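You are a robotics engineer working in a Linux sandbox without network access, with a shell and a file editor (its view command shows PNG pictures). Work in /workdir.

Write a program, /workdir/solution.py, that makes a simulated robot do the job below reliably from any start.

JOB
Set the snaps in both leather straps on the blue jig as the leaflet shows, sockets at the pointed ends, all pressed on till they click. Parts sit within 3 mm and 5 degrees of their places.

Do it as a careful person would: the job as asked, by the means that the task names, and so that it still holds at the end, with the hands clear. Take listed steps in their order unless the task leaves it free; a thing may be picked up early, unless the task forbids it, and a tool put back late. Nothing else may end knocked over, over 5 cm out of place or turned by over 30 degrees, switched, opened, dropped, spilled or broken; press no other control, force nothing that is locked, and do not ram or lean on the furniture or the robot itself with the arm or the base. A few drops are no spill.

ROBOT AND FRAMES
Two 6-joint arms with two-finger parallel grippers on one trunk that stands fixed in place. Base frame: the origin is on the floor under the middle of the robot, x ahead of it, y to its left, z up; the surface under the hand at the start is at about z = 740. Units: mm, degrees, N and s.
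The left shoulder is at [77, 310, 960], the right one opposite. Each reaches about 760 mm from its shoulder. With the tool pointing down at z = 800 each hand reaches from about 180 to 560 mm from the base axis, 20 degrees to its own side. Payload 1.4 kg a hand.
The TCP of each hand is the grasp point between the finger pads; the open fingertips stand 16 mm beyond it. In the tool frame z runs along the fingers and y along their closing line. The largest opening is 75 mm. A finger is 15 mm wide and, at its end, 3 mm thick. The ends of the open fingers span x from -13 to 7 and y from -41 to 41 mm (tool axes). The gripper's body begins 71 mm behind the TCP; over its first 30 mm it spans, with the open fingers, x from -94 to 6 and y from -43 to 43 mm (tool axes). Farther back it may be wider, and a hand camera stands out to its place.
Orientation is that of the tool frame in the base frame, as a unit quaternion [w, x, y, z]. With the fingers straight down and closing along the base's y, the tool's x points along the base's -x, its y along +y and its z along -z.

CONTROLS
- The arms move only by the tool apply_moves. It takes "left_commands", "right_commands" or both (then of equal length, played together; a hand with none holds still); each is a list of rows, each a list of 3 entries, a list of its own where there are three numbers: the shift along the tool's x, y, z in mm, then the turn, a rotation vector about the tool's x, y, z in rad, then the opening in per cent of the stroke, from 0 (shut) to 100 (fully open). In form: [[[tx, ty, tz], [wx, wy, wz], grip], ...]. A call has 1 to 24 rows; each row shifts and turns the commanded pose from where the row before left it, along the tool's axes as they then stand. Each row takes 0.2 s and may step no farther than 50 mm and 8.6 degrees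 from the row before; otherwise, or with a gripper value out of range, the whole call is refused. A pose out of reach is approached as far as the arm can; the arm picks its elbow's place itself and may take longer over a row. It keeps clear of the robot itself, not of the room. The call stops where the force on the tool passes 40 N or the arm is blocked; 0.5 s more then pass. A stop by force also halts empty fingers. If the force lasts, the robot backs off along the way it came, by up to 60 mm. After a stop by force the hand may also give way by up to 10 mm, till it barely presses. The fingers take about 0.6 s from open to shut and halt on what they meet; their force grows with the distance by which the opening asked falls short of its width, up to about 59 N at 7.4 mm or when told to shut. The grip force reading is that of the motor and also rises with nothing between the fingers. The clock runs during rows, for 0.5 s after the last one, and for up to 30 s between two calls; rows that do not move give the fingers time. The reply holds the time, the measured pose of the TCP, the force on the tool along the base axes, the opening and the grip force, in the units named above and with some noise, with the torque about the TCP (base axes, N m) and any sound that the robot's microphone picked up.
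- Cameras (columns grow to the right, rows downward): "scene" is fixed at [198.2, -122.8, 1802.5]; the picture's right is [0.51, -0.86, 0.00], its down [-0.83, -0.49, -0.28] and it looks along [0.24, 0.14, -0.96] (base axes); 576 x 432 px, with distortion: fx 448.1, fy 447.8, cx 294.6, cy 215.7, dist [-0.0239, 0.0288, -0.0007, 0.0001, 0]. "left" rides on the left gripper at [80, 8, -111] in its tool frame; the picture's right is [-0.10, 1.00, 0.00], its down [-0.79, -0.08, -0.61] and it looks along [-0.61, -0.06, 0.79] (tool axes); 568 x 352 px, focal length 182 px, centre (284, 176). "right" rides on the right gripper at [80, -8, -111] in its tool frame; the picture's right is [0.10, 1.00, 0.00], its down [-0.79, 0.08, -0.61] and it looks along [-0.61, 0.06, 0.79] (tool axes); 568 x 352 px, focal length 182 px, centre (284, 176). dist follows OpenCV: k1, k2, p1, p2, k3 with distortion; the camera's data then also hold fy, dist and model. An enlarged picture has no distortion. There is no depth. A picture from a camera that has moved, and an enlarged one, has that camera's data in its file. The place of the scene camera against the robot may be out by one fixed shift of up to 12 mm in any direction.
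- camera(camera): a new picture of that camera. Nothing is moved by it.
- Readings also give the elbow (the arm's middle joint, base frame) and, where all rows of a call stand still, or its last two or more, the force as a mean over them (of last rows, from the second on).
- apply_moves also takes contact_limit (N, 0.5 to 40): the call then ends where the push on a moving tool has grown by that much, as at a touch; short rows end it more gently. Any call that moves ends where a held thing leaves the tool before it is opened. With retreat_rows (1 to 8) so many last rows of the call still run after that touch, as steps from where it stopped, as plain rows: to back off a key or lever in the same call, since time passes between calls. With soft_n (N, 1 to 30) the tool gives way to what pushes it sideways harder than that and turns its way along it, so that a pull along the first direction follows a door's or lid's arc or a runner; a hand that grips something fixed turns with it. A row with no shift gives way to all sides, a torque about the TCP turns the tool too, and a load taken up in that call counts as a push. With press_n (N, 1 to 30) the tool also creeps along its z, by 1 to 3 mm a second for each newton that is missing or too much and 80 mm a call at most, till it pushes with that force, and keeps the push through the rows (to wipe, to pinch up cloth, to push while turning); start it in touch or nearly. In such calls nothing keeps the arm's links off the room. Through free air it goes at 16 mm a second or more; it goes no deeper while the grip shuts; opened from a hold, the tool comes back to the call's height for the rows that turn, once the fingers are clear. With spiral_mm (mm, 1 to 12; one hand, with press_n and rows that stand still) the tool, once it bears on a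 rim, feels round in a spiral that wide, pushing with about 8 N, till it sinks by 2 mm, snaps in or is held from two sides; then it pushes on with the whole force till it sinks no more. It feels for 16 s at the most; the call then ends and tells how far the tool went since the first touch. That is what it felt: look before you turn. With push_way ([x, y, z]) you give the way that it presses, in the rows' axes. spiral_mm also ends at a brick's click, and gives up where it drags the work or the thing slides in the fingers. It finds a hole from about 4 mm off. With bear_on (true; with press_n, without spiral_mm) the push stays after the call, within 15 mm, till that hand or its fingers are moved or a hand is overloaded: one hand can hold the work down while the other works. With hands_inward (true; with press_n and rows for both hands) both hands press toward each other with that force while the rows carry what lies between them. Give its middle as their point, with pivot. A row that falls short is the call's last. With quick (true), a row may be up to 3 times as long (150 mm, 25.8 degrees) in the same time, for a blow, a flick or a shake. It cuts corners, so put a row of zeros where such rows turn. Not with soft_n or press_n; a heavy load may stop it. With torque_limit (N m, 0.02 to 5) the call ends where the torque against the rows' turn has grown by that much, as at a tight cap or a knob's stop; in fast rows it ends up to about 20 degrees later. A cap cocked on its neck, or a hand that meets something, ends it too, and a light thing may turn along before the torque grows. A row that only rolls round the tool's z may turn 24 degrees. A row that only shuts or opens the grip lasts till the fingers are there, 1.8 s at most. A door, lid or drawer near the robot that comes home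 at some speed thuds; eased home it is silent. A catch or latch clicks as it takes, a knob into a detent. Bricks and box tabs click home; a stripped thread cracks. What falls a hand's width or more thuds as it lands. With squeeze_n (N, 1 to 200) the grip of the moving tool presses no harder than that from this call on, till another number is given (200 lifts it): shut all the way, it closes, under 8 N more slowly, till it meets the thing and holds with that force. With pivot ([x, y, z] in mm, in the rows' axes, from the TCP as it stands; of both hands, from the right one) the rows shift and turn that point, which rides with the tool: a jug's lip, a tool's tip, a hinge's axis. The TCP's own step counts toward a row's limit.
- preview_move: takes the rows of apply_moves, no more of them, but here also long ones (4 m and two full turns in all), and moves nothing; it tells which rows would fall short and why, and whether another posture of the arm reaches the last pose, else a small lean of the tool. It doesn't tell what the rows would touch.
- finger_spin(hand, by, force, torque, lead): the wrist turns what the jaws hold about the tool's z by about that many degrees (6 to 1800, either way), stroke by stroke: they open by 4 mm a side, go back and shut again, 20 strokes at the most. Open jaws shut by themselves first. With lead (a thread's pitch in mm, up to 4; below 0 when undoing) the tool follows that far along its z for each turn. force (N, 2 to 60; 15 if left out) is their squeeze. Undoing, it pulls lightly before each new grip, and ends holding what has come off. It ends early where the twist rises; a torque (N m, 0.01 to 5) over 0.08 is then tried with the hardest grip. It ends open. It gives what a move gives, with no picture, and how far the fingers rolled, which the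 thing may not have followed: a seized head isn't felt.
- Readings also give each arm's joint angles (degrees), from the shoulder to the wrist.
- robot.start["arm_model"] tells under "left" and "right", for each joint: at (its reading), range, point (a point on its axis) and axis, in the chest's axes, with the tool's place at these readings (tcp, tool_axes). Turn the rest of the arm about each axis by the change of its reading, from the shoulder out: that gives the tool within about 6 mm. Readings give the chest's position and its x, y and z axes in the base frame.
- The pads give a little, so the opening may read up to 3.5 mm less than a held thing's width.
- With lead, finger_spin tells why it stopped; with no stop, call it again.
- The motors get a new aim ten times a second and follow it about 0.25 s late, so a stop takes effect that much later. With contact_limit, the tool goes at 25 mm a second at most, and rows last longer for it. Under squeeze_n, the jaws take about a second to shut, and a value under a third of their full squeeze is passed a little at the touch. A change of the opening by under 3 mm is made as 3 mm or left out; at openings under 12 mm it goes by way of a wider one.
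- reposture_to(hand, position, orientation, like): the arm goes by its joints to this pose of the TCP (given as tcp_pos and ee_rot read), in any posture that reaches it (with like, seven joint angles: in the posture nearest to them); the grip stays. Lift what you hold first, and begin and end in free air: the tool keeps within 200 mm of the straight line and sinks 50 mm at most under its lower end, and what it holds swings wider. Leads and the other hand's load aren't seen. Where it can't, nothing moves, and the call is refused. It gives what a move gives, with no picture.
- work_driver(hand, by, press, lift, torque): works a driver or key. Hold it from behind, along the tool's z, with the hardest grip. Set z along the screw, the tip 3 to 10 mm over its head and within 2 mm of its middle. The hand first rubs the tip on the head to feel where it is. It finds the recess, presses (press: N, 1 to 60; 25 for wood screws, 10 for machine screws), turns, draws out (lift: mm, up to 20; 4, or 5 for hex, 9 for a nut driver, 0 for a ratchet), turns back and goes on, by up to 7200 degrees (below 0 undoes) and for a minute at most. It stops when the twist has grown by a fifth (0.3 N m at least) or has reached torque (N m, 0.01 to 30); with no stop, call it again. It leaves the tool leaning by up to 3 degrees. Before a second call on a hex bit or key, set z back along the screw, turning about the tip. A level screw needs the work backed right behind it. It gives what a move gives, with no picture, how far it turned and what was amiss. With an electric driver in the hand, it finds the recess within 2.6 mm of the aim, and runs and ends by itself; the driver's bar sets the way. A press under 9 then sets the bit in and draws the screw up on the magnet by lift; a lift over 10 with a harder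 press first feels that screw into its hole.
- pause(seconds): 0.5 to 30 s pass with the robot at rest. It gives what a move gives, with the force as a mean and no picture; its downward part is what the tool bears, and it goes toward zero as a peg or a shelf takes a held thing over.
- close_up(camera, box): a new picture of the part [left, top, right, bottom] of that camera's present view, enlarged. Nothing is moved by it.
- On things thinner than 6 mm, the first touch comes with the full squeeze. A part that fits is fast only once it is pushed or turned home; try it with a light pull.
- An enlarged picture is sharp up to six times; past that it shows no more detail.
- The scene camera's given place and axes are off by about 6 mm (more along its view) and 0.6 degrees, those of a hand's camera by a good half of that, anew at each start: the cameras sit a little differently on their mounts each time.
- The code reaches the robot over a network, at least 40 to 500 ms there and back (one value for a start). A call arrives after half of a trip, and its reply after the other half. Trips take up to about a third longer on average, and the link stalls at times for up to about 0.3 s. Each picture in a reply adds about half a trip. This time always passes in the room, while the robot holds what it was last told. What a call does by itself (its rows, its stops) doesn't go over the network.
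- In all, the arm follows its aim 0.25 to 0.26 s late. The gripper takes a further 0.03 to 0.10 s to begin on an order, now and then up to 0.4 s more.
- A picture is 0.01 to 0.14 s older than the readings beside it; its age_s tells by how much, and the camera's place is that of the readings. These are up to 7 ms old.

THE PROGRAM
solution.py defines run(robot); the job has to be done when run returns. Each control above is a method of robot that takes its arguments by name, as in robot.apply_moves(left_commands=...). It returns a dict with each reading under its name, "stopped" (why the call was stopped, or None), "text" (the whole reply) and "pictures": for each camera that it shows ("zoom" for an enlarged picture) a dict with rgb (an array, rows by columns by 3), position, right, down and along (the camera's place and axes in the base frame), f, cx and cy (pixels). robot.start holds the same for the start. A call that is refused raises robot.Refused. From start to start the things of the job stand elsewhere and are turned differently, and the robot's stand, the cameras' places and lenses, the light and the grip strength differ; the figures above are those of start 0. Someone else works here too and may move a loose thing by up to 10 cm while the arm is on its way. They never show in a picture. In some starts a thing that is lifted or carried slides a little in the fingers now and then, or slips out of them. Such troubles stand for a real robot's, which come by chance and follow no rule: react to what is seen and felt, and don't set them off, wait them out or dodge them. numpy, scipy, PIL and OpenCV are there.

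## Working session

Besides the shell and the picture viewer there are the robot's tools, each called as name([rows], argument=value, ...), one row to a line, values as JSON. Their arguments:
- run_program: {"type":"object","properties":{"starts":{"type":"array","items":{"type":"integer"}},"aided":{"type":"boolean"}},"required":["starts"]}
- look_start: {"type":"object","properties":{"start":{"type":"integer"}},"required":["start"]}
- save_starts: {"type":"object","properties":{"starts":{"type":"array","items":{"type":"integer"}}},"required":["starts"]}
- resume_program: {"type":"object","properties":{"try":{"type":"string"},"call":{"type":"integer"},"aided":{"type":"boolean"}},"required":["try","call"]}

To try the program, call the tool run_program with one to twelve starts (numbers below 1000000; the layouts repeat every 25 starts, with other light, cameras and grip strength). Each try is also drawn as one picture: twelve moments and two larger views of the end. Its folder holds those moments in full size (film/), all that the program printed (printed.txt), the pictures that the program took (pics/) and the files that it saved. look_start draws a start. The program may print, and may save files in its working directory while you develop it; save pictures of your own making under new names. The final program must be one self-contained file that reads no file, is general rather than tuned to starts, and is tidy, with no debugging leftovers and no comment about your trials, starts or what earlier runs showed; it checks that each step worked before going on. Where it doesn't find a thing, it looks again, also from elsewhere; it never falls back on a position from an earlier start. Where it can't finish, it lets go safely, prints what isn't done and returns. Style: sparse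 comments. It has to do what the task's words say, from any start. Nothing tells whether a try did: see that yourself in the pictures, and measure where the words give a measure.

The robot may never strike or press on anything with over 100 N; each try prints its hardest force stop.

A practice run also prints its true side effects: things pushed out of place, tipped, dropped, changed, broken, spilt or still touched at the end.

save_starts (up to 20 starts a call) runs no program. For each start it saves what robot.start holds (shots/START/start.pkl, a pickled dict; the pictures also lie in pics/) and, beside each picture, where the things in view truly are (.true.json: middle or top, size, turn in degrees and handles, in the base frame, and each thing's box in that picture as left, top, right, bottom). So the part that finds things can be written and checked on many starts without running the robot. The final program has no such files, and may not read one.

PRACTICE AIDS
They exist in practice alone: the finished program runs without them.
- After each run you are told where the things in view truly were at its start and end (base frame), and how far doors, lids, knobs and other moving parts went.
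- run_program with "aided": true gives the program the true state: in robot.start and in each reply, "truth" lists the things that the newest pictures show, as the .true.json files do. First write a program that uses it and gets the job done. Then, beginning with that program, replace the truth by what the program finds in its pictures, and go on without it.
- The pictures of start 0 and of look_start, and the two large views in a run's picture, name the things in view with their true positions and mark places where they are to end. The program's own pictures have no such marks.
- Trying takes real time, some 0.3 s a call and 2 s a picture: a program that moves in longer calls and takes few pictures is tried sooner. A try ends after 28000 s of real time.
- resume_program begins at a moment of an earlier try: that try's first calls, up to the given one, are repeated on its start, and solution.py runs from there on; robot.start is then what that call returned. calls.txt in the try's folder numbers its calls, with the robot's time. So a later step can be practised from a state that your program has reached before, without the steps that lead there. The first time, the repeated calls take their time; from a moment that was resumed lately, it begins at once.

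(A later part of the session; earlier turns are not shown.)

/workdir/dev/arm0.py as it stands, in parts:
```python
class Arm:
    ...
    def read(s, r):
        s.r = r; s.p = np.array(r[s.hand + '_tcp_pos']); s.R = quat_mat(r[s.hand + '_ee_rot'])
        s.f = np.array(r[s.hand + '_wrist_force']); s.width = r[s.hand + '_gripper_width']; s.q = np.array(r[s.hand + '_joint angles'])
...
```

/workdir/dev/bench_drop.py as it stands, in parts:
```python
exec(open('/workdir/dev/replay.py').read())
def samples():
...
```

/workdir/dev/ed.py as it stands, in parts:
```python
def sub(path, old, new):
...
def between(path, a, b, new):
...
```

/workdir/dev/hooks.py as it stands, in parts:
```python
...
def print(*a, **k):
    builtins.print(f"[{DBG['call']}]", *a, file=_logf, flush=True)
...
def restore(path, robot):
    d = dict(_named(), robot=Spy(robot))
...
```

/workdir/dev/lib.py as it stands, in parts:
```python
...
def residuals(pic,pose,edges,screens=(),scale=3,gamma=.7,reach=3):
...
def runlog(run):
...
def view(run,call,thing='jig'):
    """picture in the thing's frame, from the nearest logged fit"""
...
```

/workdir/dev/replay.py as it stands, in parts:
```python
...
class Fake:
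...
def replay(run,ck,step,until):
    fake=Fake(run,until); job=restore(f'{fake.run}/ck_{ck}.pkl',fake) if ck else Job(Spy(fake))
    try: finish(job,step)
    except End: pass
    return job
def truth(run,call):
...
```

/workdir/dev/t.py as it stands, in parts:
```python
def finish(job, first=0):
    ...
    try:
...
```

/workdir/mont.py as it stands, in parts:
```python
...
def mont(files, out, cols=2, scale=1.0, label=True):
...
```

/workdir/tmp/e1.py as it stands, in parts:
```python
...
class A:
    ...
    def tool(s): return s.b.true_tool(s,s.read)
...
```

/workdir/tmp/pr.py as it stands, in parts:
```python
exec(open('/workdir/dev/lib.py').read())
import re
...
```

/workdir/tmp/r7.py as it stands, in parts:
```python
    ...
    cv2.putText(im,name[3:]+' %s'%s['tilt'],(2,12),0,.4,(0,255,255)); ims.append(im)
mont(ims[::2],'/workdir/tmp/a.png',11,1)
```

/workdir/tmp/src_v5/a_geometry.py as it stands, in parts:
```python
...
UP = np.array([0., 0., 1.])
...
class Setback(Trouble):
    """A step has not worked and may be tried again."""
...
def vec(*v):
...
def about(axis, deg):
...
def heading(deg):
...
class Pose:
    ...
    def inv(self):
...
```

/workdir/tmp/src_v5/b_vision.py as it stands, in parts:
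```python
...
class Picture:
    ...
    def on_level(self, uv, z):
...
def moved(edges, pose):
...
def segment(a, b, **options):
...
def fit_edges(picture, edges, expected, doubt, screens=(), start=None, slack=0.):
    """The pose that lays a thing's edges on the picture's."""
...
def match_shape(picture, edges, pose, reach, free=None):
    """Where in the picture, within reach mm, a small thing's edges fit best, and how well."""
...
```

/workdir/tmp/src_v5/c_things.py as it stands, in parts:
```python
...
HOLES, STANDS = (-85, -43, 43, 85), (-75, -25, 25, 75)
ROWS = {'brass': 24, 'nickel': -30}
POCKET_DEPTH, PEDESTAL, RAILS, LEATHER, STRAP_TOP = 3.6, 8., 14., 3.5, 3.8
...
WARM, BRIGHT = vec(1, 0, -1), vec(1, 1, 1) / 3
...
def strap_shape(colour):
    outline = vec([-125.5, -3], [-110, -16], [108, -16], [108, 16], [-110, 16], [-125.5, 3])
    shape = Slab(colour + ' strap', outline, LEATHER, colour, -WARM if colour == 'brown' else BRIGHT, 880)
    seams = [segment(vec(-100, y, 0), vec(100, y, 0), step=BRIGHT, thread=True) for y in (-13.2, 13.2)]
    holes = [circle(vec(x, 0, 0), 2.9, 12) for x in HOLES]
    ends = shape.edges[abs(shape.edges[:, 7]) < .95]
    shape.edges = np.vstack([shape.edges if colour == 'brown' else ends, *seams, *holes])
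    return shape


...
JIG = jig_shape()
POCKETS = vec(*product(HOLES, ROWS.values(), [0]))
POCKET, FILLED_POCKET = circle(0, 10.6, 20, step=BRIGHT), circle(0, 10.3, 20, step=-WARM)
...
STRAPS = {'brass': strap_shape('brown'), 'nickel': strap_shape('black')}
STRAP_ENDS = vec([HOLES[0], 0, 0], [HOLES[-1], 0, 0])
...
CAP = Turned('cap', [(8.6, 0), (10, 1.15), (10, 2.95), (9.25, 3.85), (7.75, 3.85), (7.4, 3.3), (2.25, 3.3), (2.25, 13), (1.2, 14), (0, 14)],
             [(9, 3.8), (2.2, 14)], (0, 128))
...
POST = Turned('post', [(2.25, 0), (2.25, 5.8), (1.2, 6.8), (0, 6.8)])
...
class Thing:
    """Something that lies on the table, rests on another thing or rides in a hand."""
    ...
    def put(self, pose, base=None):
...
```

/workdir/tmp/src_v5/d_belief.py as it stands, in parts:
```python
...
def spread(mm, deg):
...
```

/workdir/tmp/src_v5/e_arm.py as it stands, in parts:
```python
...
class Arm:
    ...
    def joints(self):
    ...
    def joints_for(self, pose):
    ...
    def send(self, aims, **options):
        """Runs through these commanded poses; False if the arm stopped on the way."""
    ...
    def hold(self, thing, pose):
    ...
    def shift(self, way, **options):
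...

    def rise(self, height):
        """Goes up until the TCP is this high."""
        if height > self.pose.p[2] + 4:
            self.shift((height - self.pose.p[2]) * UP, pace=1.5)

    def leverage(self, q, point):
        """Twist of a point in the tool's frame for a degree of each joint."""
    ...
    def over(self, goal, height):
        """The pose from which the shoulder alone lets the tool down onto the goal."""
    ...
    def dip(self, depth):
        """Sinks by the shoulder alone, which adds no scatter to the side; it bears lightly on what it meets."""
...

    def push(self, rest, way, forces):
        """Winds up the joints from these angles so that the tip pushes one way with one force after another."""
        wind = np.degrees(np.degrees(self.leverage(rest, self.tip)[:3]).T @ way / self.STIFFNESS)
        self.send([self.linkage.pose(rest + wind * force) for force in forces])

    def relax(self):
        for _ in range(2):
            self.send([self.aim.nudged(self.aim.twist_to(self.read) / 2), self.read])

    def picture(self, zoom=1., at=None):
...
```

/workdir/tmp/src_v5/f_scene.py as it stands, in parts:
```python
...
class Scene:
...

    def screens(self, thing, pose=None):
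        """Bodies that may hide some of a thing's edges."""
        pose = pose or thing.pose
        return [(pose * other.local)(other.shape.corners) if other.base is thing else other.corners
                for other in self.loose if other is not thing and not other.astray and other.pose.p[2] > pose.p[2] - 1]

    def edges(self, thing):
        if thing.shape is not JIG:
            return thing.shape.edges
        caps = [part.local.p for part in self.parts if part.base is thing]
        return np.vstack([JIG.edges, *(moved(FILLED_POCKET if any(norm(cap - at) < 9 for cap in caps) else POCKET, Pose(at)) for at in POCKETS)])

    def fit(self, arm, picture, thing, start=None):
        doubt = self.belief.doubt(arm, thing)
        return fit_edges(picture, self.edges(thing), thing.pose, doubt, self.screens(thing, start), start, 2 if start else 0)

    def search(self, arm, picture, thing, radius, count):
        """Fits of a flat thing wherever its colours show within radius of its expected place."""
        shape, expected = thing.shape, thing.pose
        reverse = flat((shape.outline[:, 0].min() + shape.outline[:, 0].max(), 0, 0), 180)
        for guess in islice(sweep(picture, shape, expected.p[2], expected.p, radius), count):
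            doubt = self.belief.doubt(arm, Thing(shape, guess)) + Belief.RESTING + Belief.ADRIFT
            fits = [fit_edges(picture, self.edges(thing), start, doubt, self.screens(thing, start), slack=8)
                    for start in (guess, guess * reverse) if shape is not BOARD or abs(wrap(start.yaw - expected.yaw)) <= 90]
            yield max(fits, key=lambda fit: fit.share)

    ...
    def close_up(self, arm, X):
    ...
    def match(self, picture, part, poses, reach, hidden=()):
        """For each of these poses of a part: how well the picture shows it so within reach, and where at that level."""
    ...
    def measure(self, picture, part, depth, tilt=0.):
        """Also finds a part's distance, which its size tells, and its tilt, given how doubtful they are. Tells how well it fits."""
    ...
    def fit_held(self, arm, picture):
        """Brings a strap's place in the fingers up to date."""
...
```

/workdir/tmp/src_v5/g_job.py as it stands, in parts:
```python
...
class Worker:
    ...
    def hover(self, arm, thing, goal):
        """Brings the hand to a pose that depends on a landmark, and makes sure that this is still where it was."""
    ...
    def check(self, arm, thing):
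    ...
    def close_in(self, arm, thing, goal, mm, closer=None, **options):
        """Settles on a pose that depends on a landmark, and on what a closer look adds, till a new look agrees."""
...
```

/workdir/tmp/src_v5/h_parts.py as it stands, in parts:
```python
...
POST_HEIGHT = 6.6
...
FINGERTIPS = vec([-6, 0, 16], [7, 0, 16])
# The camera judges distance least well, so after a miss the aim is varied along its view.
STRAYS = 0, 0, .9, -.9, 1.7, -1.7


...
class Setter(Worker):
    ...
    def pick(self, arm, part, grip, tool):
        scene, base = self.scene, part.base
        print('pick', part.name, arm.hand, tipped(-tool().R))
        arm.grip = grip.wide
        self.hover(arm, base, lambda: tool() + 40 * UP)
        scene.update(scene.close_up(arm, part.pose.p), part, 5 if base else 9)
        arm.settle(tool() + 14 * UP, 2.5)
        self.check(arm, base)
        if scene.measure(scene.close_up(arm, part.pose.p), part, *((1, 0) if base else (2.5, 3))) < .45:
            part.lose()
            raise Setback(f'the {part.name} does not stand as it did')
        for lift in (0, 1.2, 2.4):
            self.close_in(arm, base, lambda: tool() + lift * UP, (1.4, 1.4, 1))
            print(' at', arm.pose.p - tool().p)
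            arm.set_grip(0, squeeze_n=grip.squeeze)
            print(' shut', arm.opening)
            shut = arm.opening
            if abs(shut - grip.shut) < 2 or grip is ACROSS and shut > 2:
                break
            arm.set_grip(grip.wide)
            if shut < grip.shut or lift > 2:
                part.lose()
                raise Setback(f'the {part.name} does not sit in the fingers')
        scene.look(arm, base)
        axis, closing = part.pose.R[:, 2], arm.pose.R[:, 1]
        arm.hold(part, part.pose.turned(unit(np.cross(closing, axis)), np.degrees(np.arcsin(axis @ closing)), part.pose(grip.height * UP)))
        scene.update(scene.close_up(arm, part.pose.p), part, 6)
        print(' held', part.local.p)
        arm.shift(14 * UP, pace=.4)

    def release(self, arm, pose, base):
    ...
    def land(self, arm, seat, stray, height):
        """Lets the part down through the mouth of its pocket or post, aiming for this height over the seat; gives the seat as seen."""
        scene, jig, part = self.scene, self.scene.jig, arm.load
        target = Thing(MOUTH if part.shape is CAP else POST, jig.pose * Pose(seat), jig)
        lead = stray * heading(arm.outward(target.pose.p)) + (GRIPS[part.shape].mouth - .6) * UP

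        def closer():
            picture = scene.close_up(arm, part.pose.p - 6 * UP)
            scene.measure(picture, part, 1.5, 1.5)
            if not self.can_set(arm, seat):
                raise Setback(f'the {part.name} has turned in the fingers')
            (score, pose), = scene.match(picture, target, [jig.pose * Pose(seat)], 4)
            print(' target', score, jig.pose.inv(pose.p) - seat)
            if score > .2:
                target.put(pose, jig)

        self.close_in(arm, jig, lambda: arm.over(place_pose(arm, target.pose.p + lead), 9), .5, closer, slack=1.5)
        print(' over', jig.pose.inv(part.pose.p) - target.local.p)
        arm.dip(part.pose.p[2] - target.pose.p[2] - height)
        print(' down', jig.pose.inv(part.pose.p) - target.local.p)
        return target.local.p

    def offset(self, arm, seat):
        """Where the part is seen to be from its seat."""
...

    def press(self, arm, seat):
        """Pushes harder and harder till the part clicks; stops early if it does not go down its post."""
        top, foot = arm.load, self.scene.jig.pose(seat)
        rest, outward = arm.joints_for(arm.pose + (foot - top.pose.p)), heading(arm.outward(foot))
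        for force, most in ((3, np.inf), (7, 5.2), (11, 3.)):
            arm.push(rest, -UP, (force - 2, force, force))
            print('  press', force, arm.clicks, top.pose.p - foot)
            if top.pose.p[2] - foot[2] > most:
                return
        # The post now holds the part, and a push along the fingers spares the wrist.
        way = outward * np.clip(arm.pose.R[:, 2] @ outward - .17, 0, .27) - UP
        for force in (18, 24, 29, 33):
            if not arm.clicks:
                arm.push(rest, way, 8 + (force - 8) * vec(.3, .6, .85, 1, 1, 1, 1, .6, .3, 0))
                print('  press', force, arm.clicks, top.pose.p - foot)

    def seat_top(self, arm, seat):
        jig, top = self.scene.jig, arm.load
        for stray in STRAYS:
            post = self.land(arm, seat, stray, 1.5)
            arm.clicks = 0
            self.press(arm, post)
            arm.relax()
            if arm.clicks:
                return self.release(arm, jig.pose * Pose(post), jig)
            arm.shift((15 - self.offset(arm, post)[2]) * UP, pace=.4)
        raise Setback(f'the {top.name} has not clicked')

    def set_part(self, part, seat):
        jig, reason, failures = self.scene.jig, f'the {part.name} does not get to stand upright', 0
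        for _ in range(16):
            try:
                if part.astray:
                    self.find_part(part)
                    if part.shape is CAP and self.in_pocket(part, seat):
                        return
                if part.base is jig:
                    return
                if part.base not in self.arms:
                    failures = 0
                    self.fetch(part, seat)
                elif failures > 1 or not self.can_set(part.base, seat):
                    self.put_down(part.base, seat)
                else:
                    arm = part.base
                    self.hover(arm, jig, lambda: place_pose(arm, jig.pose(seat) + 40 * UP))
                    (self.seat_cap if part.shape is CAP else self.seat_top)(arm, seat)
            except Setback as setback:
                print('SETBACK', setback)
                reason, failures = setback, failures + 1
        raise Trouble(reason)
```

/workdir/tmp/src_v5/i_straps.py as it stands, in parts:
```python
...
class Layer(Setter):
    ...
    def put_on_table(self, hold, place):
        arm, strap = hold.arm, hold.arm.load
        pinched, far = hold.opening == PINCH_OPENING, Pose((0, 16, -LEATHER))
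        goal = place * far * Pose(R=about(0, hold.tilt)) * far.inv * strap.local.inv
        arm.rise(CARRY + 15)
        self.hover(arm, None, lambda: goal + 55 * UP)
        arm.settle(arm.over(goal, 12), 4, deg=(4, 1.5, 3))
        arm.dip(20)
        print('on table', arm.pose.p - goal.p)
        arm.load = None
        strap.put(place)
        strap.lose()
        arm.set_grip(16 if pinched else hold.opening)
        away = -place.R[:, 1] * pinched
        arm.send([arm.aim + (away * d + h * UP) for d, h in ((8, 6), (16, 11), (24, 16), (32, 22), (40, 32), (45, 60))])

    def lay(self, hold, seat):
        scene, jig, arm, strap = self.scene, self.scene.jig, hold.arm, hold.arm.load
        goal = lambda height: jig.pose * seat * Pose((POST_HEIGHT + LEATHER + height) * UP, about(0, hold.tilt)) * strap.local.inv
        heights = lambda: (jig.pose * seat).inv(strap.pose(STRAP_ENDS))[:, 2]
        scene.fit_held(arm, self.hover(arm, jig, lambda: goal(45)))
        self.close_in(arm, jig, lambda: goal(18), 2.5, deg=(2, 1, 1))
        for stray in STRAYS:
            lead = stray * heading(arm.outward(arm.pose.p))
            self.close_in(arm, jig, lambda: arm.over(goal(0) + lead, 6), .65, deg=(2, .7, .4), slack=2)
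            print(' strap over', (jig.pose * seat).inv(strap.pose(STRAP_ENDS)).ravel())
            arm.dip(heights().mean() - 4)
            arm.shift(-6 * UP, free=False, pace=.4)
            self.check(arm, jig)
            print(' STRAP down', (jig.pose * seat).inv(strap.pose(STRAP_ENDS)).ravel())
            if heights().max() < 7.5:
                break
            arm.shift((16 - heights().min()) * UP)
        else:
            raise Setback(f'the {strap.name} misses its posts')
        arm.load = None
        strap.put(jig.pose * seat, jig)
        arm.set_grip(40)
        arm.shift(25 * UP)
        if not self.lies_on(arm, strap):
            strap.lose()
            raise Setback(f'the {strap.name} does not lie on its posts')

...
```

```bash
cd /workdir && python3 - <<'E'
exec(open('/workdir/dev/ed.py').read())
between('src/e_arm.py','    def push(self','    def relax','''    def push(self, rest, forces):
        """Winds up the joints from these angles so that the tip pushes with one force after another."""
        levers = np.degrees(self.leverage(rest, self.tip)[:3])
        self.send([self.linkage.pose(rest + np.degrees(force @ levers / self.STIFFNESS)) for force in forces])

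    def rock(self, sink, force=5.):
        """Bears down with a push that circles, so that what sticks on a chamfer slides down it."""
        circling = [force * (.5 * min(k / 3, 1) * heading(45 * k) - UP) for k in range(18)]
        self.push(self.linkage.joints(self.read + -sink * UP), [*circling, -force * UP, *[-2 * UP] * 3])

''')
between('src/h_parts.py','    def press(self','    def set_part','''    def press(self, arm, seat):
        """Pushes harder and harder till the part clicks; the post holds it, and a push along the fingers spares the wrist."""
        top, foot = arm.load, self.scene.jig.pose(seat)
        rest, outward = arm.joints_for(arm.pose + (foot - top.pose.p)), heading(arm.outward(foot))
        way = outward * np.clip(arm.pose.R[:, 2] @ outward - .17, 0, .27) - UP
        arm.push(rest, np.outer((5, 8, 11), -UP))
        for force in (18, 24, 29, 33):
            if not arm.clicks:
                arm.push(rest, np.outer(8 + (force - 8) * vec(.3, .6, .85, 1, 1, 1, 1, .6, .3, 0), way))
                print('  press', force, arm.clicks, top.pose.p - foot)

    def seat_top(self, arm, seat):
        jig, top = self.scene.jig, arm.load
        for tries, stray in enumerate(STRAYS):
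            arm.clicks = 0
            post = self.land(arm, seat, stray, 1.5)
            arm.rock(jig.pose.inv(top.pose.p)[2] - post[2])
            if not arm.clicks and self.offset(arm, post)[2] < 3 + .2 * tries:
                self.press(arm, post)
            arm.relax()
            if arm.clicks:
                return self.release(arm, jig.pose * Pose(post), jig)
            arm.rise(jig.pose(post)[2] + 15 + arm.pose.p[2] - top.pose.p[2], pace=.4)
        raise Setback(f'the {top.name} has not clicked')

''')
sub('src/e_arm.py','''    def rise(self, height):
        """Goes up until the TCP is this high."""
        if height > self.pose.p[2] + 4:
            self.shift((height - self.pose.p[2]) * UP, pace=1.5)
''','''    def rise(self, height):
        """Goes up until the TCP is this high."""
        if height > self.pose.p[2] + 4:
            self.shift((height - self.pose.p[2]) * UP, pace=1.5)
''')
sub('src/h_parts.py','''            arm.rise(jig.pose(post)[2] + 15 + arm.pose.p[2] - top.pose.p[2], pace=.4)
''','''            arm.shift((jig.pose(post)[2] + 15 - top.pose.p[2]) * UP, pace=.4)
''')
sub('src/h_parts.py','''        for lift in (0, 1.2, 2.4):
            self.close_in(arm, base, lambda: tool() + lift * UP, (1.4, 1.4, 1))
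''','''        follow = None if base else lambda: scene.measure(scene.close_up(arm, part.pose.p), part, 1.5)
        for lift in (0, 1.2, 2.4):
            self.close_in(arm, base, lambda: tool() + lift * UP, (1.4, 1.4, 1), follow)
''')
between('src/f_scene.py','    def screens(','    def search(','''    def screens(self, thing, pose=None):
        """Bodies that may hide some of a thing's edges."""
        pose = pose or thing.pose
        others = [other for other in self.loose if other is not thing and not other.astray and other.pose.p[2] > pose.p[2] - 1]
        return [(pose * other.local)(other.shape.corners) if other.base is thing else other.corners
                for other in others if other.base is not thing or thing is not self.jig]

    def edges(self, thing, eye):
        """A flat thing's edges; the jig's include what shows at each of its pockets."""
        rows = [thing.shape.edges]
        for at in POCKETS if thing.shape is JIG else ():
            stack = [part for part in self.parts if part.base is thing and norm((part.local.p - at)[:2]) < 9]
            if any(strap.base is thing and abs(strap.local.p[1] - at[1]) < 9 for strap in self.straps.values()):
                shape, pose = next((part.shape for part in stack if part.shape is not CAP), POST), Pose(at + STRAP_TOP * UP)
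                rows.append(moved(shape.edges(thing.pose.inv(eye) - pose.p)[::2 if shape is POST else 8], pose))
            else:
                rows.append(moved(FILLED_POCKET if stack else POCKET, Pose(at)))
        return np.vstack(rows)

    def fit(self, arm, picture, thing, start=None):
        doubt, edges = self.belief.doubt(arm, thing), self.edges(thing, picture.pose.p)
        return fit_edges(picture, edges, thing.pose, doubt, self.screens(thing, start), start, 2 if start else 0)

''')
sub('src/f_scene.py','''        shape, expected = thing.shape, thing.pose
''','''        shape, expected, edges = thing.shape, thing.pose, self.edges(thing, picture.pose.p)
''')
sub('src/f_scene.py','fit_edges(picture, self.edges(thing), start,','fit_edges(picture, edges, start,')
E
cat > tmp/t1.py <<'E'
exec(open('/workdir/dev/replay.py').read())
run='030_start9'
job=replay(run,417,9,int(sys.argv[1]))
E
python3 tmp/t1.py 500; grep -E "jig|strap over|STRAP" tmp/rp/log.txt | tail -24; echo; sed -n '/\[460\]/,/\[490\]/p' runs/030_start9/log.txt | grep -E "jig|strap over|STRAP"
```

```text
DIVERGED at 467 camera apply_moves
[436]    reg l jig seek True 0.76/0.81 [-0.85  1.94  0.36  0.19  0.02  0.16]
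[446]    reg r jig seek True 0.78/0.85 [-0.34 -0.15  0.    0.1   0.01 -0.09]
[465]    reg l jig seek True 0.62/0.87 0.57/0.85 0.17/0.43 0.20/0.59 0.09/0.29 [-0.42 -2.06  1.44  0.11 -0.2   0.05]
```

```bash
cd /workdir && cat > tmp/t1.py <<'E'
exec(open('/workdir/dev/replay.py').read())
ims=[]
for run,ck,calls in (('030_start9',417,(482,485,1493,1496)),('030_start4',448,(498,540)),('030_start6',412,(475,)),('030_start10',363,(418,446)),('030_start16',435,(510,)),('030_start8',346,(395,))):
    fake=Fake(run); job=restore(f'{fake.run}/ck_{ck}.pkl',fake); sc=job.scene
    for c in calls:
        pic=view(fake.run,c); D=runlog(fake.run)
        h=[v for v in D['views'] if v.get('held') and v['call']==c][0]
        strap=pic.pose*Pose(*h['mount']).inv*Pose(*h['rel'])
        jig=sc.jig; jig.put(Pose()); scr=[strap(STRAPS['nickel'].corners)]
        out=[]
        for dx in (-3,0,3):
            f=fit_edges(pic,sc.edges(jig,pic.pose.p),Pose((dx,0,0)),spread(3,.5),scr); out.append(f'{f.pose.p} {f.share:.2f}/{f.bulk:.2f} sd {np.sqrt(f.doubt[0,0]):.2f}')
        builtins.print(run,c,' | '.join(out))
        if c in (485,498,510,395): ims.append(residuals(pic,f.pose,sc.edges(jig,pic.pose.p),scr,3)[:560])
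mont(ims,'/workdir/tmp/a.png',1,.9) if 0 else cv2.imwrite('/workdir/tmp/a.png',np.vstack([i[:,300:1500] for i in ims[:3]]))
E
python3 tmp/t1.py
```

```text
030_start9 482 [-0.43 -0.03  0.08] 0.80/0.91 sd 0.13 | [ 0.38 -0.13 -0.2 ] 0.50/0.85 sd 0.18 | [ 0.34 -0.13 -0.2 ] 0.46/0.84 sd 0.18
030_start9 485 [-0.82  0.02  0.06] 0.71/0.90 sd 0.13 | [-0.12 -0.16 -0.11] 0.47/0.85 sd 0.17 | [-0.18 -0.15 -0.09] 0.48/0.85 sd 0.18
030_start9 1493 [-3.65 -0.22  0.32] 0.39/0.76 sd 0.16 | [-0.22 -0.19 -0.1 ] 0.57/0.85 sd 0.17 | [-0.21 -0.16 -0.1 ] 0.58/0.86 sd 0.17
030_start9 1496 [-0.93 -0.02  0.16] 0.76/0.91 sd 0.13 | [-0.18 -0.2  -0.19] 0.48/0.83 sd 0.17 | [-0.17 -0.2  -0.19] 0.48/0.83 sd 0.16
030_start4 498 [-2.65 -0.09  0.  ] 0.34/0.83 sd 0.27 | [-2.13 -0.02  0.03] 0.25/0.80 sd 0.36 | [-0.54  0.23  0.12] 0.65/0.90 sd 0.24
030_start4 540 [-2.81 -0.07  0.15] 0.51/0.85 sd 0.29 | [-1.15  0.26  0.1 ] 0.66/0.90 sd 0.24 | [-1.02  0.27  0.09] 0.69/0.91 sd 0.24
030_start6 475 [0.06 0.13 0.26] 0.69/0.88 sd 0.19 | [0.05 0.15 0.23] 0.68/0.87 sd 0.19 | [0.13 0.16 0.26] 0.64/0.87 sd 0.19
030_start10 418 [-1.18 -0.23 -0.18] 0.78/0.90 sd 0.15 | [-1.16 -0.23 -0.19] 0.81/0.91 sd 0.15 | [-0.58 -0.24 -0.05] 0.46/0.82 sd 0.23
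030_start10 446 [-1.02 -0.13 -0.24] 0.71/0.88 sd 0.16 | [-1.   -0.11 -0.22] 0.71/0.88 sd 0.16 | [-0.21 -0.13 -0.05] 0.43/0.82 sd 0.24
030_start16 510 [-0.14 -0.07 -0.27] 0.83/0.92 sd 0.31 | [-0.11 -0.06 -0.28] 0.82/0.90 sd 0.31 | [-0.07 -0.06 -0.28] 0.82/0.91 sd 0.31
030_start8 395 [-0.37 -0.09  0.01] 0.75/0.89 sd 0.14 | [-0.28 -0.1  -0.03] 0.73/0.89 sd 0.15 | [-0.21 -0.08 -0.01] 0.75/0.89 sd 0.15
```

View /workdir/tmp/a.png

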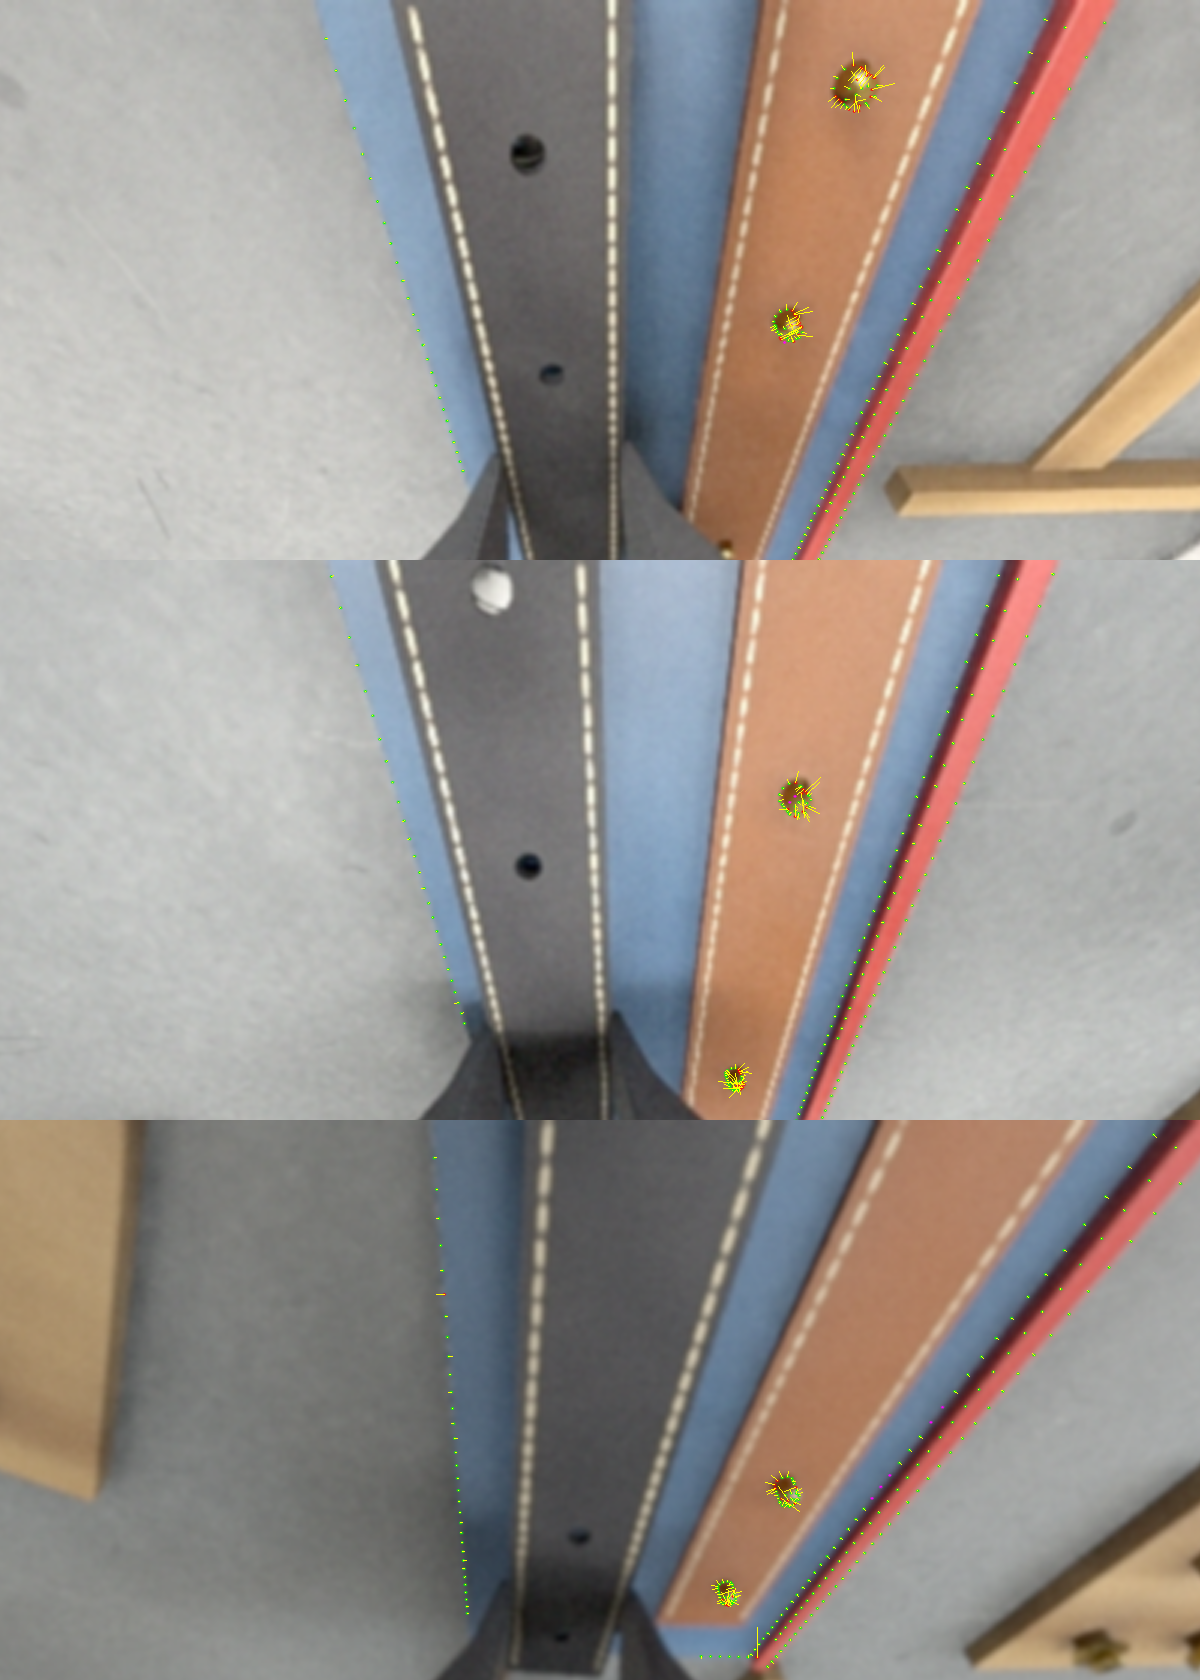

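```bash
cd /workdir && grep TRUTH runs/030_start9/log.txt | grep -E "jig|strap|cap" | head -24; cat > tmp/t1.py <<'E'
exec(open('/workdir/dev/replay.py').read())
fake=Fake('030_start9'); job=restore(f'{fake.run}/ck_1589.pkl',fake); sc=job.scene; s=sc.straps['nickel']
P=builtins.print
P(sc.jig.pose.p,sc.jig.pose.yaw,s.pose([-8.75,0,-1.75]),s.pose.yaw, sc.jig.pose.inv(s.pose.p))
for c in (1496,1526,1540,1560,1576,1588):
    T=truth('030_start9',c); P(c,[(k[0],v) for k,v in T.items() if 'black' in k[0] or 'jig' in k[0]])
E
python3 tmp/t1.py; grep -E "STRAP down" runs/030_start9/log.txt | tail -6
```

```text
[1591] TRUTH left snap jig [511.0, 50.0, 751.0] -90.0 0
[1591] TRUTH left brass snap cap [535.0, -35.0, 759.0] -167.0 0
[1591] TRUTH left brass snap cap [535.0, 7.0, 759.0] -160.0 0
[1591] TRUTH left brass snap cap [535.0, 93.0, 759.0] -141.0 0
[1591] TRUTH left brass snap cap [534.0, 134.0, 759.0] -138.0 0
[1591] TRUTH left brown leather strap [535.0, 58.0, 758.0] -90.0 0
[1591] TRUTH left nickel snap cap [482.0, 134.0, 759.0] -45.0 0
[1591] TRUTH left nickel snap cap [482.0, 92.0, 759.0] -36.0 0
[1591] TRUTH left nickel snap cap [482.0, 6.0, 759.0] -45.0 0
[1591] TRUTH left nickel snap cap [482.0, -36.0, 759.0] -31.0 0
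[1591] TRUTH left black leather strap [482.0, 53.0, 774.0] -89.0 1
[1592] TRUTH scene snap jig [511.0, 50.0, 751.0] -90.0 0
[1592] TRUTH scene brass snap cap [535.0, -35.0, 759.0] -167.0 0
[1592] TRUTH scene brass snap cap [535.0, 7.0, 759.0] -160.0 0
[1592] TRUTH scene brass snap cap [535.0, 93.0, 759.0] -141.0 0
[1592] TRUTH scene brass snap cap [534.0, 134.0, 759.0] -138.0 0
[1592] TRUTH scene brown leather strap [535.0, 58.0, 758.0] -90.0 0
[1592] TRUTH scene nickel snap cap [482.0, 134.0, 759.0] -45.0 0
[1592] TRUTH scene nickel snap cap [482.0, 92.0, 759.0] -36.0 0
[1592] TRUTH scene nickel snap cap [482.0, 6.0, 759.0] -45.0 0
[1592] TRUTH scene nickel snap cap [482.0, -36.0, 759.0] -31.0 0
[1592] TRUTH scene black leather strap [482.0, 53.0, 774.0] -89.0 1
[1592] TRUTH scene strap rest [657.0, 71.0, 747.0] -95.0 0
[509.4   39.73 755.74] -90.8486693348398 [480.99  47.43 775.01] -90.47401679717942 [  1.47 -28.46  21.05]
1496 [('snap jig', ([511.0, 50.0, 751.0], -90.0, 0)), ('black leather strap', ([481.0, 56.0, 768.0], -90.0, 0))]
1526 [('snap jig', ([511.0, 50.0, 751.0], -90.0, 0)), ('black leather strap', ([481.0, 54.0, 768.0], -90.0, 1))]
1540 [('snap jig', ([511.0, 50.0, 751.0], -90.0, 0)), ('black leather strap', ([482.0, 54.0, 768.0], -90.0, 0))]
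1560 [('snap jig', ([511.0, 50.0, 751.0], -90.0, 0)), ('black leather strap', ([482.0, 55.0, 768.0], -90.0, 1))]
1576 [('snap jig', ([511.0, 50.0, 751.0], -90.0, 0)), ('black leather strap', ([483.0, 53.0, 768.0], -90.0, 1))]
1588 [('snap jig', ([511.0, 50.0, 751.0], -90.0, 0)), ('black leather strap', ([479.0, 55.0, 768.0], -89.0, 1))]
[1496]  STRAP down [-83.75   0.62  11.89  86.25   0.94  11.35]
[1526]  STRAP down [-82.81   0.57  11.9   87.19   0.87  11.45]
[1540]  STRAP down [-82.63   1.43  11.9   87.37   1.77  11.32]
[1560]  STRAP down [-83.45   1.29  12.01  86.54   1.66  11.45]
[1576]  STRAP down [-81.64   2.91  11.96  88.35   3.35  11.34]
[1588]  STRAP down [-84.24  -1.72  11.94  85.75  -0.24  11.41]
```

```bash
cd /workdir && cat > tmp/t1.py <<'E'
exec(open('/workdir/dev/lib.py').read())
import re
def model(colour,seam=13.2,z=0,rim=True):
    e=STRAPS['brass' if colour=='brown' else 'nickel'].edges.copy()
    t=e[:,12]>0; e[t,1]=np.sign(e[t,1])*seam; e[t,2]=z
    return e
for run in ('030_start16','030_start4','030_start6','030_start8','030_start10'):
    R='runs/'+run; D=runlog(R)
    c0=[int(l[1:l.index(']')]) for l in open(R+'/log.txt') if 'LIES' in l][-1]
    calls=[v['call'] for v in D['views'] if v['thing']=='jig' and v['call']>=c0 and v['care']!='aside' and norm(Pose(*v['rel']).p)<170][::4]
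    out={}
    for c in calls:
        pic=view(R,c)
        for metal,y in ROWS.items():
            e=STRAPS[metal].edges
            for name,ee in (('all',e),('seam',e[e[:,12]>0]),('rim',e[e[:,12]==0])):
                if metal=='nickel' and name!='all': continue
                f=fit_edges(pic,ee,Pose((0,y,3.8)),spread((.3,1.5,3),(.05,.05,.5)))
                if f.bulk>.7 and f.doubt[2,2]<.5**2: out.setdefault((metal,name),[]).append(f.pose.p[2]-3.8)
    print(run,{k:'%.2f+-%.2f n%d'%(np.mean(v),np.std(v),len(v)) for k,v in out.items()})
E
python3 tmp/t1.py
```

```text
030_start16 {('brass', 'all'): '0.52+-0.39 n6', ('nickel', 'all'): '0.44+-0.29 n6', ('brass', 'rim'): '0.57+-0.13 n4', ('brass', 'seam'): '1.69+-0.00 n1'}
030_start4 {('brass', 'all'): '0.32+-0.33 n9', ('nickel', 'all'): '0.36+-0.55 n11', ('brass', 'rim'): '-0.07+-0.75 n4'}
030_start6 {('nickel', 'all'): '0.42+-0.49 n10', ('brass', 'all'): '0.71+-0.40 n8', ('brass', 'seam'): '0.93+-0.09 n4', ('brass', 'rim'): '0.78+-0.26 n4'}
030_start8 {('brass', 'all'): '0.42+-0.21 n4', ('nickel', 'all'): '0.61+-0.21 n6', ('brass', 'seam'): '1.16+-0.00 n1', ('brass', 'rim'): '0.28+-0.21 n2'}
030_start10 {('brass', 'all'): '0.28+-0.25 n11', ('nickel', 'all'): '0.56+-0.37 n10', ('brass', 'seam'): '0.80+-0.28 n2', ('brass', 'rim'): '-0.03+-0.34 n9'}
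```

```bash
cd /workdir && cat > tmp/t1.py <<'E'
exec(open('/workdir/dev/lib.py').read())
for run,calls in (('030_start9',(482,485,1493,1496,1560)),('030_start4',(498,540,558)),('030_start6',(475,)),('030_start10',(418,446)),('030_start16',(510,)),('030_start8',(395,))):
    R='runs/'+run
    for c in calls:
        pic=view(R,c); out=[]
        for x in HOLES:
            p=Pose((x,24,3.8)); uv,s=match_shape(pic,POST.edges(p.inv(pic.pose.p)),p,4)
            if s>0: out.append(f'{x}: {(pic.on_level(uv,3.8)-p.p)[:2]} {s:.2f}')
        print(run,c,pic.pose.p.round(),' | '.join(out))
E
python3 tmp/t1.py
```

```text
030_start9 482 [-115.  -24.  119.] -85: [-0.29  0.  ] 0.19 | -43: [-0.29  0.04] 0.20
030_start9 485 [-116.  -23.  114.] -85: [-0.8   0.15] 0.22 | -43: [-0.68 -0.03] 0.16
030_start9 1493 [-115.  -24.  119.] -85: [-0.87  0.17] 0.23 | -43: [-0.91  0.04] 0.15 | 43: [-0.34  0.35] 0.21
030_start9 1496 [-115.  -24.  114.] -85: [-0.95  0.14] 0.20 | -43: [-0.78  0.41] 0.13
030_start9 1560 [-114.  -24.  115.] -85: [-1.79  0.24] 0.24 | -43: [-1.72  0.31] 0.19
030_start4 498 [-93. -24. 126.] -43: [-0.51  0.5 ] 0.26 | 43: [-0.58  0.83] 0.17
030_start4 540 [-96. -22. 125.] -43: [-0.99  0.63] 0.25 | 43: [-1.02  0.56] 0.20
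030_start4 558 [-95. -23. 125.] -43: [-0.46  0.58] 0.26 | 43: [-0.4   0.93] 0.15
030_start6 475 [-121.  -38.  130.] -85: [0.25 0.7 ] 0.25 | -43: [-3.27 -2.08] 0.21
030_start10 418 [112. -22. 129.] -43: [-1.1  -0.76] 0.15 | 43: [-1.13 -0.81] 0.19 | 85: [-0.99 -0.9 ] 0.21
030_start10 446 [114. -23. 128.] -43: [-1.06 -0.52] 0.13 | 43: [-0.87 -0.77] 0.22 | 85: [-0.87 -0.84] 0.24
030_start16 510 [-48. -48. 110.] 43: [-4.66 -4.28] 0.18 | 85: [-0.69 -0.33] 0.12
030_start8 395 [-77. -38. 156.] -85: [-0.43 -0.19] 0.29 | -43: [ 0.09 -0.13] 0.25
```

```bash
cd /workdir && cp tmp/src_v5/f_scene.py src/f_scene.py && python3 - <<'E'
exec(open('/workdir/dev/ed.py').read())
sub('src/c_things.py',"segment(vec(-100, y, 0), vec(100, y, 0), step=BRIGHT, thread=True) for y in (-13.2, 13.2)","segment(vec(-100, y, .3), vec(100, y, .3), step=BRIGHT, thread=True) for y in (-13.25, 13.25)")
sub('src/h_parts.py','''# The camera judges distance least well, so after a miss the aim is varied along its view.
STRAYS = 0, 0, .9, -.9, 1.7, -1.7
''','''# After a miss the aim is varied, outward and to the side.
STRAYS = vec([0, 0, 0], [0, 0, 0], [-1.1, 0, 0], [.6, 1, 0], [.6, -1, 0], [-1.1, 1.6, 0], [-1.1, -1.6, 0], [1.9, 0, 0])
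''')
sub('src/h_parts.py',"lead = stray * heading(arm.outward(target.pose.p)) + ","lead = about(2, arm.outward(target.pose.p)) @ stray + ")
between('src/i_straps.py','    def lay(','        arm.load = None\n        strap.put(jig.pose * seat, jig)','''    def slide(self, arm):
        """How far along the jig the posts in a strap are seen from their expected places; its ends may be out of view."""
        scene, jig = self.scene, self.scene.jig
        for strap in (strap for strap in scene.straps.values() if strap.base is jig):
            foot = min((strap.pose([x, 0, 0]) for x in HOLES), key=lambda foot: norm(foot - arm.pose([45, 0, 16])))
            post = Thing(POST, Pose(foot))
            (score, pose), = scene.match(scene.close_up(arm, foot), post, [post.pose], 4)
            print(' slide', score, (pose.p - foot) @ jig.pose.R)
            if score > .2:
                return (pose.p - foot) @ jig.pose.R[:, 0]
        return 0.

    def lay(self, hold, seat):
        scene, jig, arm, strap = self.scene, self.scene.jig, hold.arm, hold.arm.load
        target = Thing(strap.shape, jig.pose * seat, jig)
        goal = lambda height: target.pose * Pose((POST_HEIGHT + LEATHER + height) * UP, about(0, hold.tilt)) * strap.local.inv
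        heights = lambda: target.pose.inv(strap.pose(STRAP_ENDS))[:, 2]
        closer = lambda: target.put(jig.pose * (seat + (self.slide(arm), 0, 0)), jig)
        scene.fit_held(arm, self.hover(arm, jig, lambda: goal(45)))
        self.close_in(arm, jig, lambda: goal(18), 2.5, deg=(2, 1, 1))
        for stray in STRAYS:
            lead = about(2, arm.outward(arm.pose.p)) @ (1.3 * stray - (.6, 0, 0))
            self.close_in(arm, jig, lambda: arm.over(goal(0) + lead, 6), .65, closer, deg=(2, .7, .4), slack=2)
            print(' strap over', target.pose.inv(strap.pose(STRAP_ENDS)).ravel())
            arm.dip(heights().mean() - 4)
            print(' strap dipped', target.pose.inv(strap.pose(STRAP_ENDS)).ravel())
            arm.rock(heights().mean())
            self.check(arm, jig)
            print(' STRAP down', target.pose.inv(strap.pose(STRAP_ENDS)).ravel())
            if heights().max() < 7.5:
                break
            arm.shift((16 - heights().min()) * UP)
        else:
            raise Setback(f'the {strap.name} misses its posts')
''')
E
cat > dev/r.py <<'E'
def run(robot):
    finish(restore('/workdir/runs/%s/ck_%d.pkl' % (RUN, CALL), robot), STEP)
E
cat > dev/res.sh <<'E'
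#!/bin/sh
# res.sh run call step [extra file]
cd /workdir; (cat dev/t.py; echo "RUN, CALL, STEP = '$1', $2, $3"; cat dev/r.py; [ -n "$4" ] && cat $4) > tmp/test.py; ./mk.sh tmp/test.py
E
chmod +x dev/res.sh; dev/res.sh 030_start9 417 9
```

```text
(no output)
```

resume_program(try="030_start9", call=417, aided=true)

```text
start 9: the program ran to its end; ended at 1256 s after 418 calls; force stops 0; side effects: none; picture: runs/031_start9/film.png
truly, at the start (base frame, mm): snap jig middle [511.0, 50.0, 751.0], turned -90.0 degrees; brass snap cap middle [549.0, 429.0, 767.0], turned -115.0 degrees; brass snap cap middle [528.0, 383.0, 767.0], turned -115.0 degrees; brass snap cap middle [507.0, 338.0, 767.0], turned -115.0 degrees; brass snap cap middle [487.0, 292.0, 767.0], turned -115.0 degrees; brown leather strap middle [625.0, 78.0, 756.0], turned -95.0 degrees; nickel snap cap middle [516.0, -205.0, 767.0], turned -70.0 degrees; nickel snap cap middle [534.0, -252.0, 767.0], turned -70.0 degrees; nickel snap cap middle [551.0, -299.0, 767.0], turned -70.0 degrees; nickel snap cap middle [568.0, -345.0, 767.0], turned -70.0 degrees; black leather strap middle [689.0, 73.0, 756.0], turned -95.0 degrees; brass snap socket middle [555.0, 316.0, 763.0], turned -115.0 degrees; brass snap socket middle [596.0, 407.0, 763.0], turned -115.0 degrees; brass snap stud middle [534.0, 271.0, 764.0], turned -115.0 degrees; brass snap stud middle [575.0, 362.0, 764.0], turned -115.0 degrees; nickel snap socket middle [600.0, -280.0, 763.0], turned -70.0 degrees
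truly, at the end (base frame, mm): snap jig middle [511.0, 50.0, 751.0], turned -90.0 degrees; brass snap cap middle [535.0, 93.0, 759.0], turned -137.0 degrees; brown leather strap middle [535.0, 59.0, 758.0], turned -90.0 degrees; nickel snap cap middle [481.0, 6.0, 759.0], turned -42.0 degrees; nickel snap cap middle [482.0, -34.0, 759.0], turned -41.0 degrees; black leather strap middle [481.0, 59.0, 758.0], turned -90.0 degrees; brass snap socket middle [535.0, 135.0, 764.0], turned -133.0 degrees; brass snap socket middle [535.0, 93.0, 764.0], turned -147.0 degrees; brass snap stud middle [535.0, 7.0, 764.0], turned -144.0 degrees; brass snap stud middle [536.0, -36.0, 764.0], turned -151.0 degrees; nickel snap socket middle [482.0, 94.0, 764.0], turned -26.0 degrees; nickel snap socket middle [481.0, 136.0, 764.0], turned -37.0 degrees; nickel snap stud middle [482.0, -34.0, 764.0], turned -35.0 degrees; nickel snap stud middle [481.0, 6.0, 764.0], turned -35.0 degrees; brass parts board middle [541.0, 350.0, 752.0], turned -115.0 degrees; nickel parts board middle [566.0, -266.0, 752.0], turned -70.0 degrees
ALL DONE
```

```bash
cd /workdir && grep -E "====|slide|strap over|strap dipped|STRAP|LIES|SEEN|press|SETBACK|>>" runs/031_start9/log.txt | cut -c1-130 | head -90
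```

```text
[417] ==== 9 nickel black strap (0, -30, 3.8) 0
[470]  slide 0.36048853 [ 0.52 -0.04  0.  ]
[475]  slide 0.3535808 [ 0.77 -0.03  0.  ]
[475]  strap over [-83.57   1.41  15.55  86.43   1.57  16.04]
[476]  strap dipped [-85.68  -0.94   4.66  84.32  -1.29   3.73]
[478]  STRAP down [-85.69   0.19   0.92  84.31   0.76   0.93]
[481] LIES 0.7484173700883796 0.879746835443038 [0.67 0.17 0.1  0.67 0.52 0.14]
[481] ==== 10 brass socket (-85, 24, 3.8) 713.9
[532]  SEEN brass socket left [3.77 0.54 0.05] lean 16
[534]   >> apply_moves ['heard: snap']
[534]   press 18 1 [ 2.32 -0.31 -2.22]
[538] ==== 11 brass socket (-43, 24, 3.8) 800.1
[576]  SEEN brass socket left [ 2.81 -0.19  0.5 ] lean 22
[578]   press 18 0 [ 1.69 -0.57 -1.29]
[579]   >> apply_moves ['heard: snap']
[579]   press 24 1 [ 1.34 -0.28 -2.19]
[583] ==== 12 brass stud (43, 24, 3.8) 865.1
[617]  SEEN brass stud left [1.45 1.   0.9 ] lean 26
[619]   press 18 0 [ 1.07 -0.81 -0.96]
[620]   press 24 0 [ 1.15 -1.62 -0.77]
[621]   >> apply_moves ['heard: snap']
[621]   press 29 1 [ 0.84 -1.21 -2.77]
[625] ==== 13 brass stud (85, 24, 3.8) 926.5
[653]  SEEN brass stud left [ 1.75 -0.28  0.87] lean 31
[655]   press 18 0 [ 0.38 -0.52 -1.05]
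[656]   press 24 0 [ 0.57 -0.44 -1.51]
[657]   >> apply_moves ['heard: snap']
[657]   press 29 1 [ 1.27  0.36 -1.86]
[661] ==== 14 nickel socket (-85, -30, 3.8) 983.6
[687]  SEEN nickel socket right [-1.32 -1.42  2.67] lean 31
[689]   press 18 0 [-1.    0.6   0.93]
[690]   >> apply_moves ['heard: snap']
[690]   press 24 1 [-0.76  0.18 -0.47]
[694] ==== 15 nickel socket (-43, -30, 3.8) 1036.7
[738]  SEEN nickel socket right [-0.65 -0.74  2.28] lean 27
[740]   >> apply_moves ['heard: snap']
[740]   press 18 1 [ 0.38 -1.   -0.55]
[744] ==== 16 nickel stud (43, -30, 3.8) 1112.7
[781]  SEEN nickel stud right [-0.8  -0.79  2.08] lean 19
[783]   >> apply_moves ['heard: snap']
[783]   press 18 1 [-1.02 -0.68 -0.74]
[787] ==== 17 nickel stud (85, -30, 3.8) 1175.9
[826]  SEEN nickel stud right [ 0.69 -0.27  2.05] lean 18
[828]   press 18 0 [0.86 0.34 0.48]
[829]   >> apply_moves ['heard: snap']
[829]   press 24 1 [ 0.32  0.08 -0.89]
```

```bash
cd /workdir && sed -n '/\[50[0-9]\]/,/\[538\]/p' runs/031_start9/log.txt | grep -v aside | cut -c1-140 | tail -48; sed -n '/\[56[0-9]\]/,/\[579\]/p' runs/031_start9/log.txt | grep -v aside | cut -c1-140 | tail -16
```

```text
[501]    reg l jig seek True 0.94/0.98 [ 0.11  0.54 -0.1   0.19 -0.07  0.03]
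[502]    settle 1.8 1 [ 1.81  0.26 -0.42] room 44
[503]    reg l jig track True 0.94/0.98 [ 0.11 -0.5  -0.09  0.06  0.06  0.01]
[504]    measure brass socket [ 0.61 -0.   -0.44] tilt -1.1 score 0.32 bulk 0.83
[504]  target 0.39737135 [ 0.84 -0.45  0.  ]
[507]    settle 0.5 3 [-0.29 -0.08 -1.24] room 42
[508]    reg l jig track True 0.94/0.98 [-0.15  0.18 -0.14  0.01  0.03  0.01]
[509]    measure brass socket [ 0.4  0.  -0.3] tilt -0.3 score 0.34 bulk 0.85
[509]  target 0.38976696 [ 0.83 -0.46  0.  ]
[511]    settle 0.5 2 [-0.08  0.25 -0.49] room 42
[512]    reg l jig track True 0.94/0.98 [-0.27 -0.33  0.13 -0.02  0.02 -0.01]
[513]    measure brass socket [ 0.34  0.01 -0.24] tilt -0.3 score 0.36 bulk 0.88
[513]  target 0.3610655 [ 0.77 -0.52  0.  ]
[520]    settle 0.5 7 [-0.11 -0.22 -0.53] room 41
[521]    reg l jig track True 0.94/0.98 [ 0.16  0.17 -0.02 -0.   -0.01  0.01]
[522]    measure brass socket [ 0.17  0.   -0.12] tilt -0.2 score 0.36 bulk 0.86
[522]  target 0.41251135 [ 0.85 -0.41  0.  ]
[526]    settle 0.5 4 [-0.42  0.49 -0.41] room 41
[527]    reg l jig track True 0.94/0.98 [-0.12 -0.19 -0.06 -0.    0.   -0.02]
[528]    measure brass socket [ 0.23 -0.01 -0.26] tilt 0.1 score 0.37 bulk 0.91
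[528]  target 0.3577609 [ 0.82 -0.45  0.  ]
[528]    settle 0.5 0 [ 0.16 -0.7  -0.57] room 41
[528]  over [ 1.87  3.49 14.5 ]
[529]  down [1.16 1.02 3.85]
[531]    reg l jig track True 0.95/0.98 [ 0.63  0.69  0.18 -0.   -0.05  0.12]
[532]    measure brass socket [ 0.    0.   -0.01] tilt 0.0 score 0.35 bulk 0.85
[532]  SEEN brass socket left [3.77 0.54 0.05] lean 16
[534]   >> apply_moves ['heard: snap']
[534]   press 18 1 [ 2.32 -0.31 -2.22]
[538] CHECKPOINT step 11 800.1
[566]    settle 0.5 1 [-0.49  0.08 -0.06] room 48
[567]    reg l jig track True 0.94/0.98 [ 0.16  0.54  0.26 -0.01 -0.02  0.07]
[568]    measure brass socket [ 0.46  0.   -0.3 ] tilt -0.3 score 0.37 bulk 0.89
[568]  target 0.32933387 [0.36 0.5  0.  ]
[570]    settle 0.5 2 [-0.33  0.22  0.88] room 48
[571]    reg l jig track True 0.94/0.99 [-0.07  0.17 -0.08  0.03 -0.02  0.02]
[572]    measure brass socket [ 0.2  -0.   -0.16] tilt -0.1 score 0.37 bulk 0.88
[572]  target 0.3282727 [0.36 0.47 0.  ]
[572]    settle 0.5 0 [ 0.2  -0.45  1.03] room 47
[572]  over [ 1.8   3.32 16.08]
[573]  down [0.27 0.25 2.43]
[575]    reg l jig track True 0.94/0.98 [ 0.13 -0.25  0.36  0.01 -0.07  0.02]
[576]    measure brass socket [ 0.    0.   -0.01] tilt 0.0 score 0.36 bulk 0.91
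[576]  SEEN brass socket left [ 2.81 -0.19  0.5 ] lean 22
[578]   press 18 0 [ 1.69 -0.57 -1.29]
[579]   >> apply_moves ['heard: snap']
```

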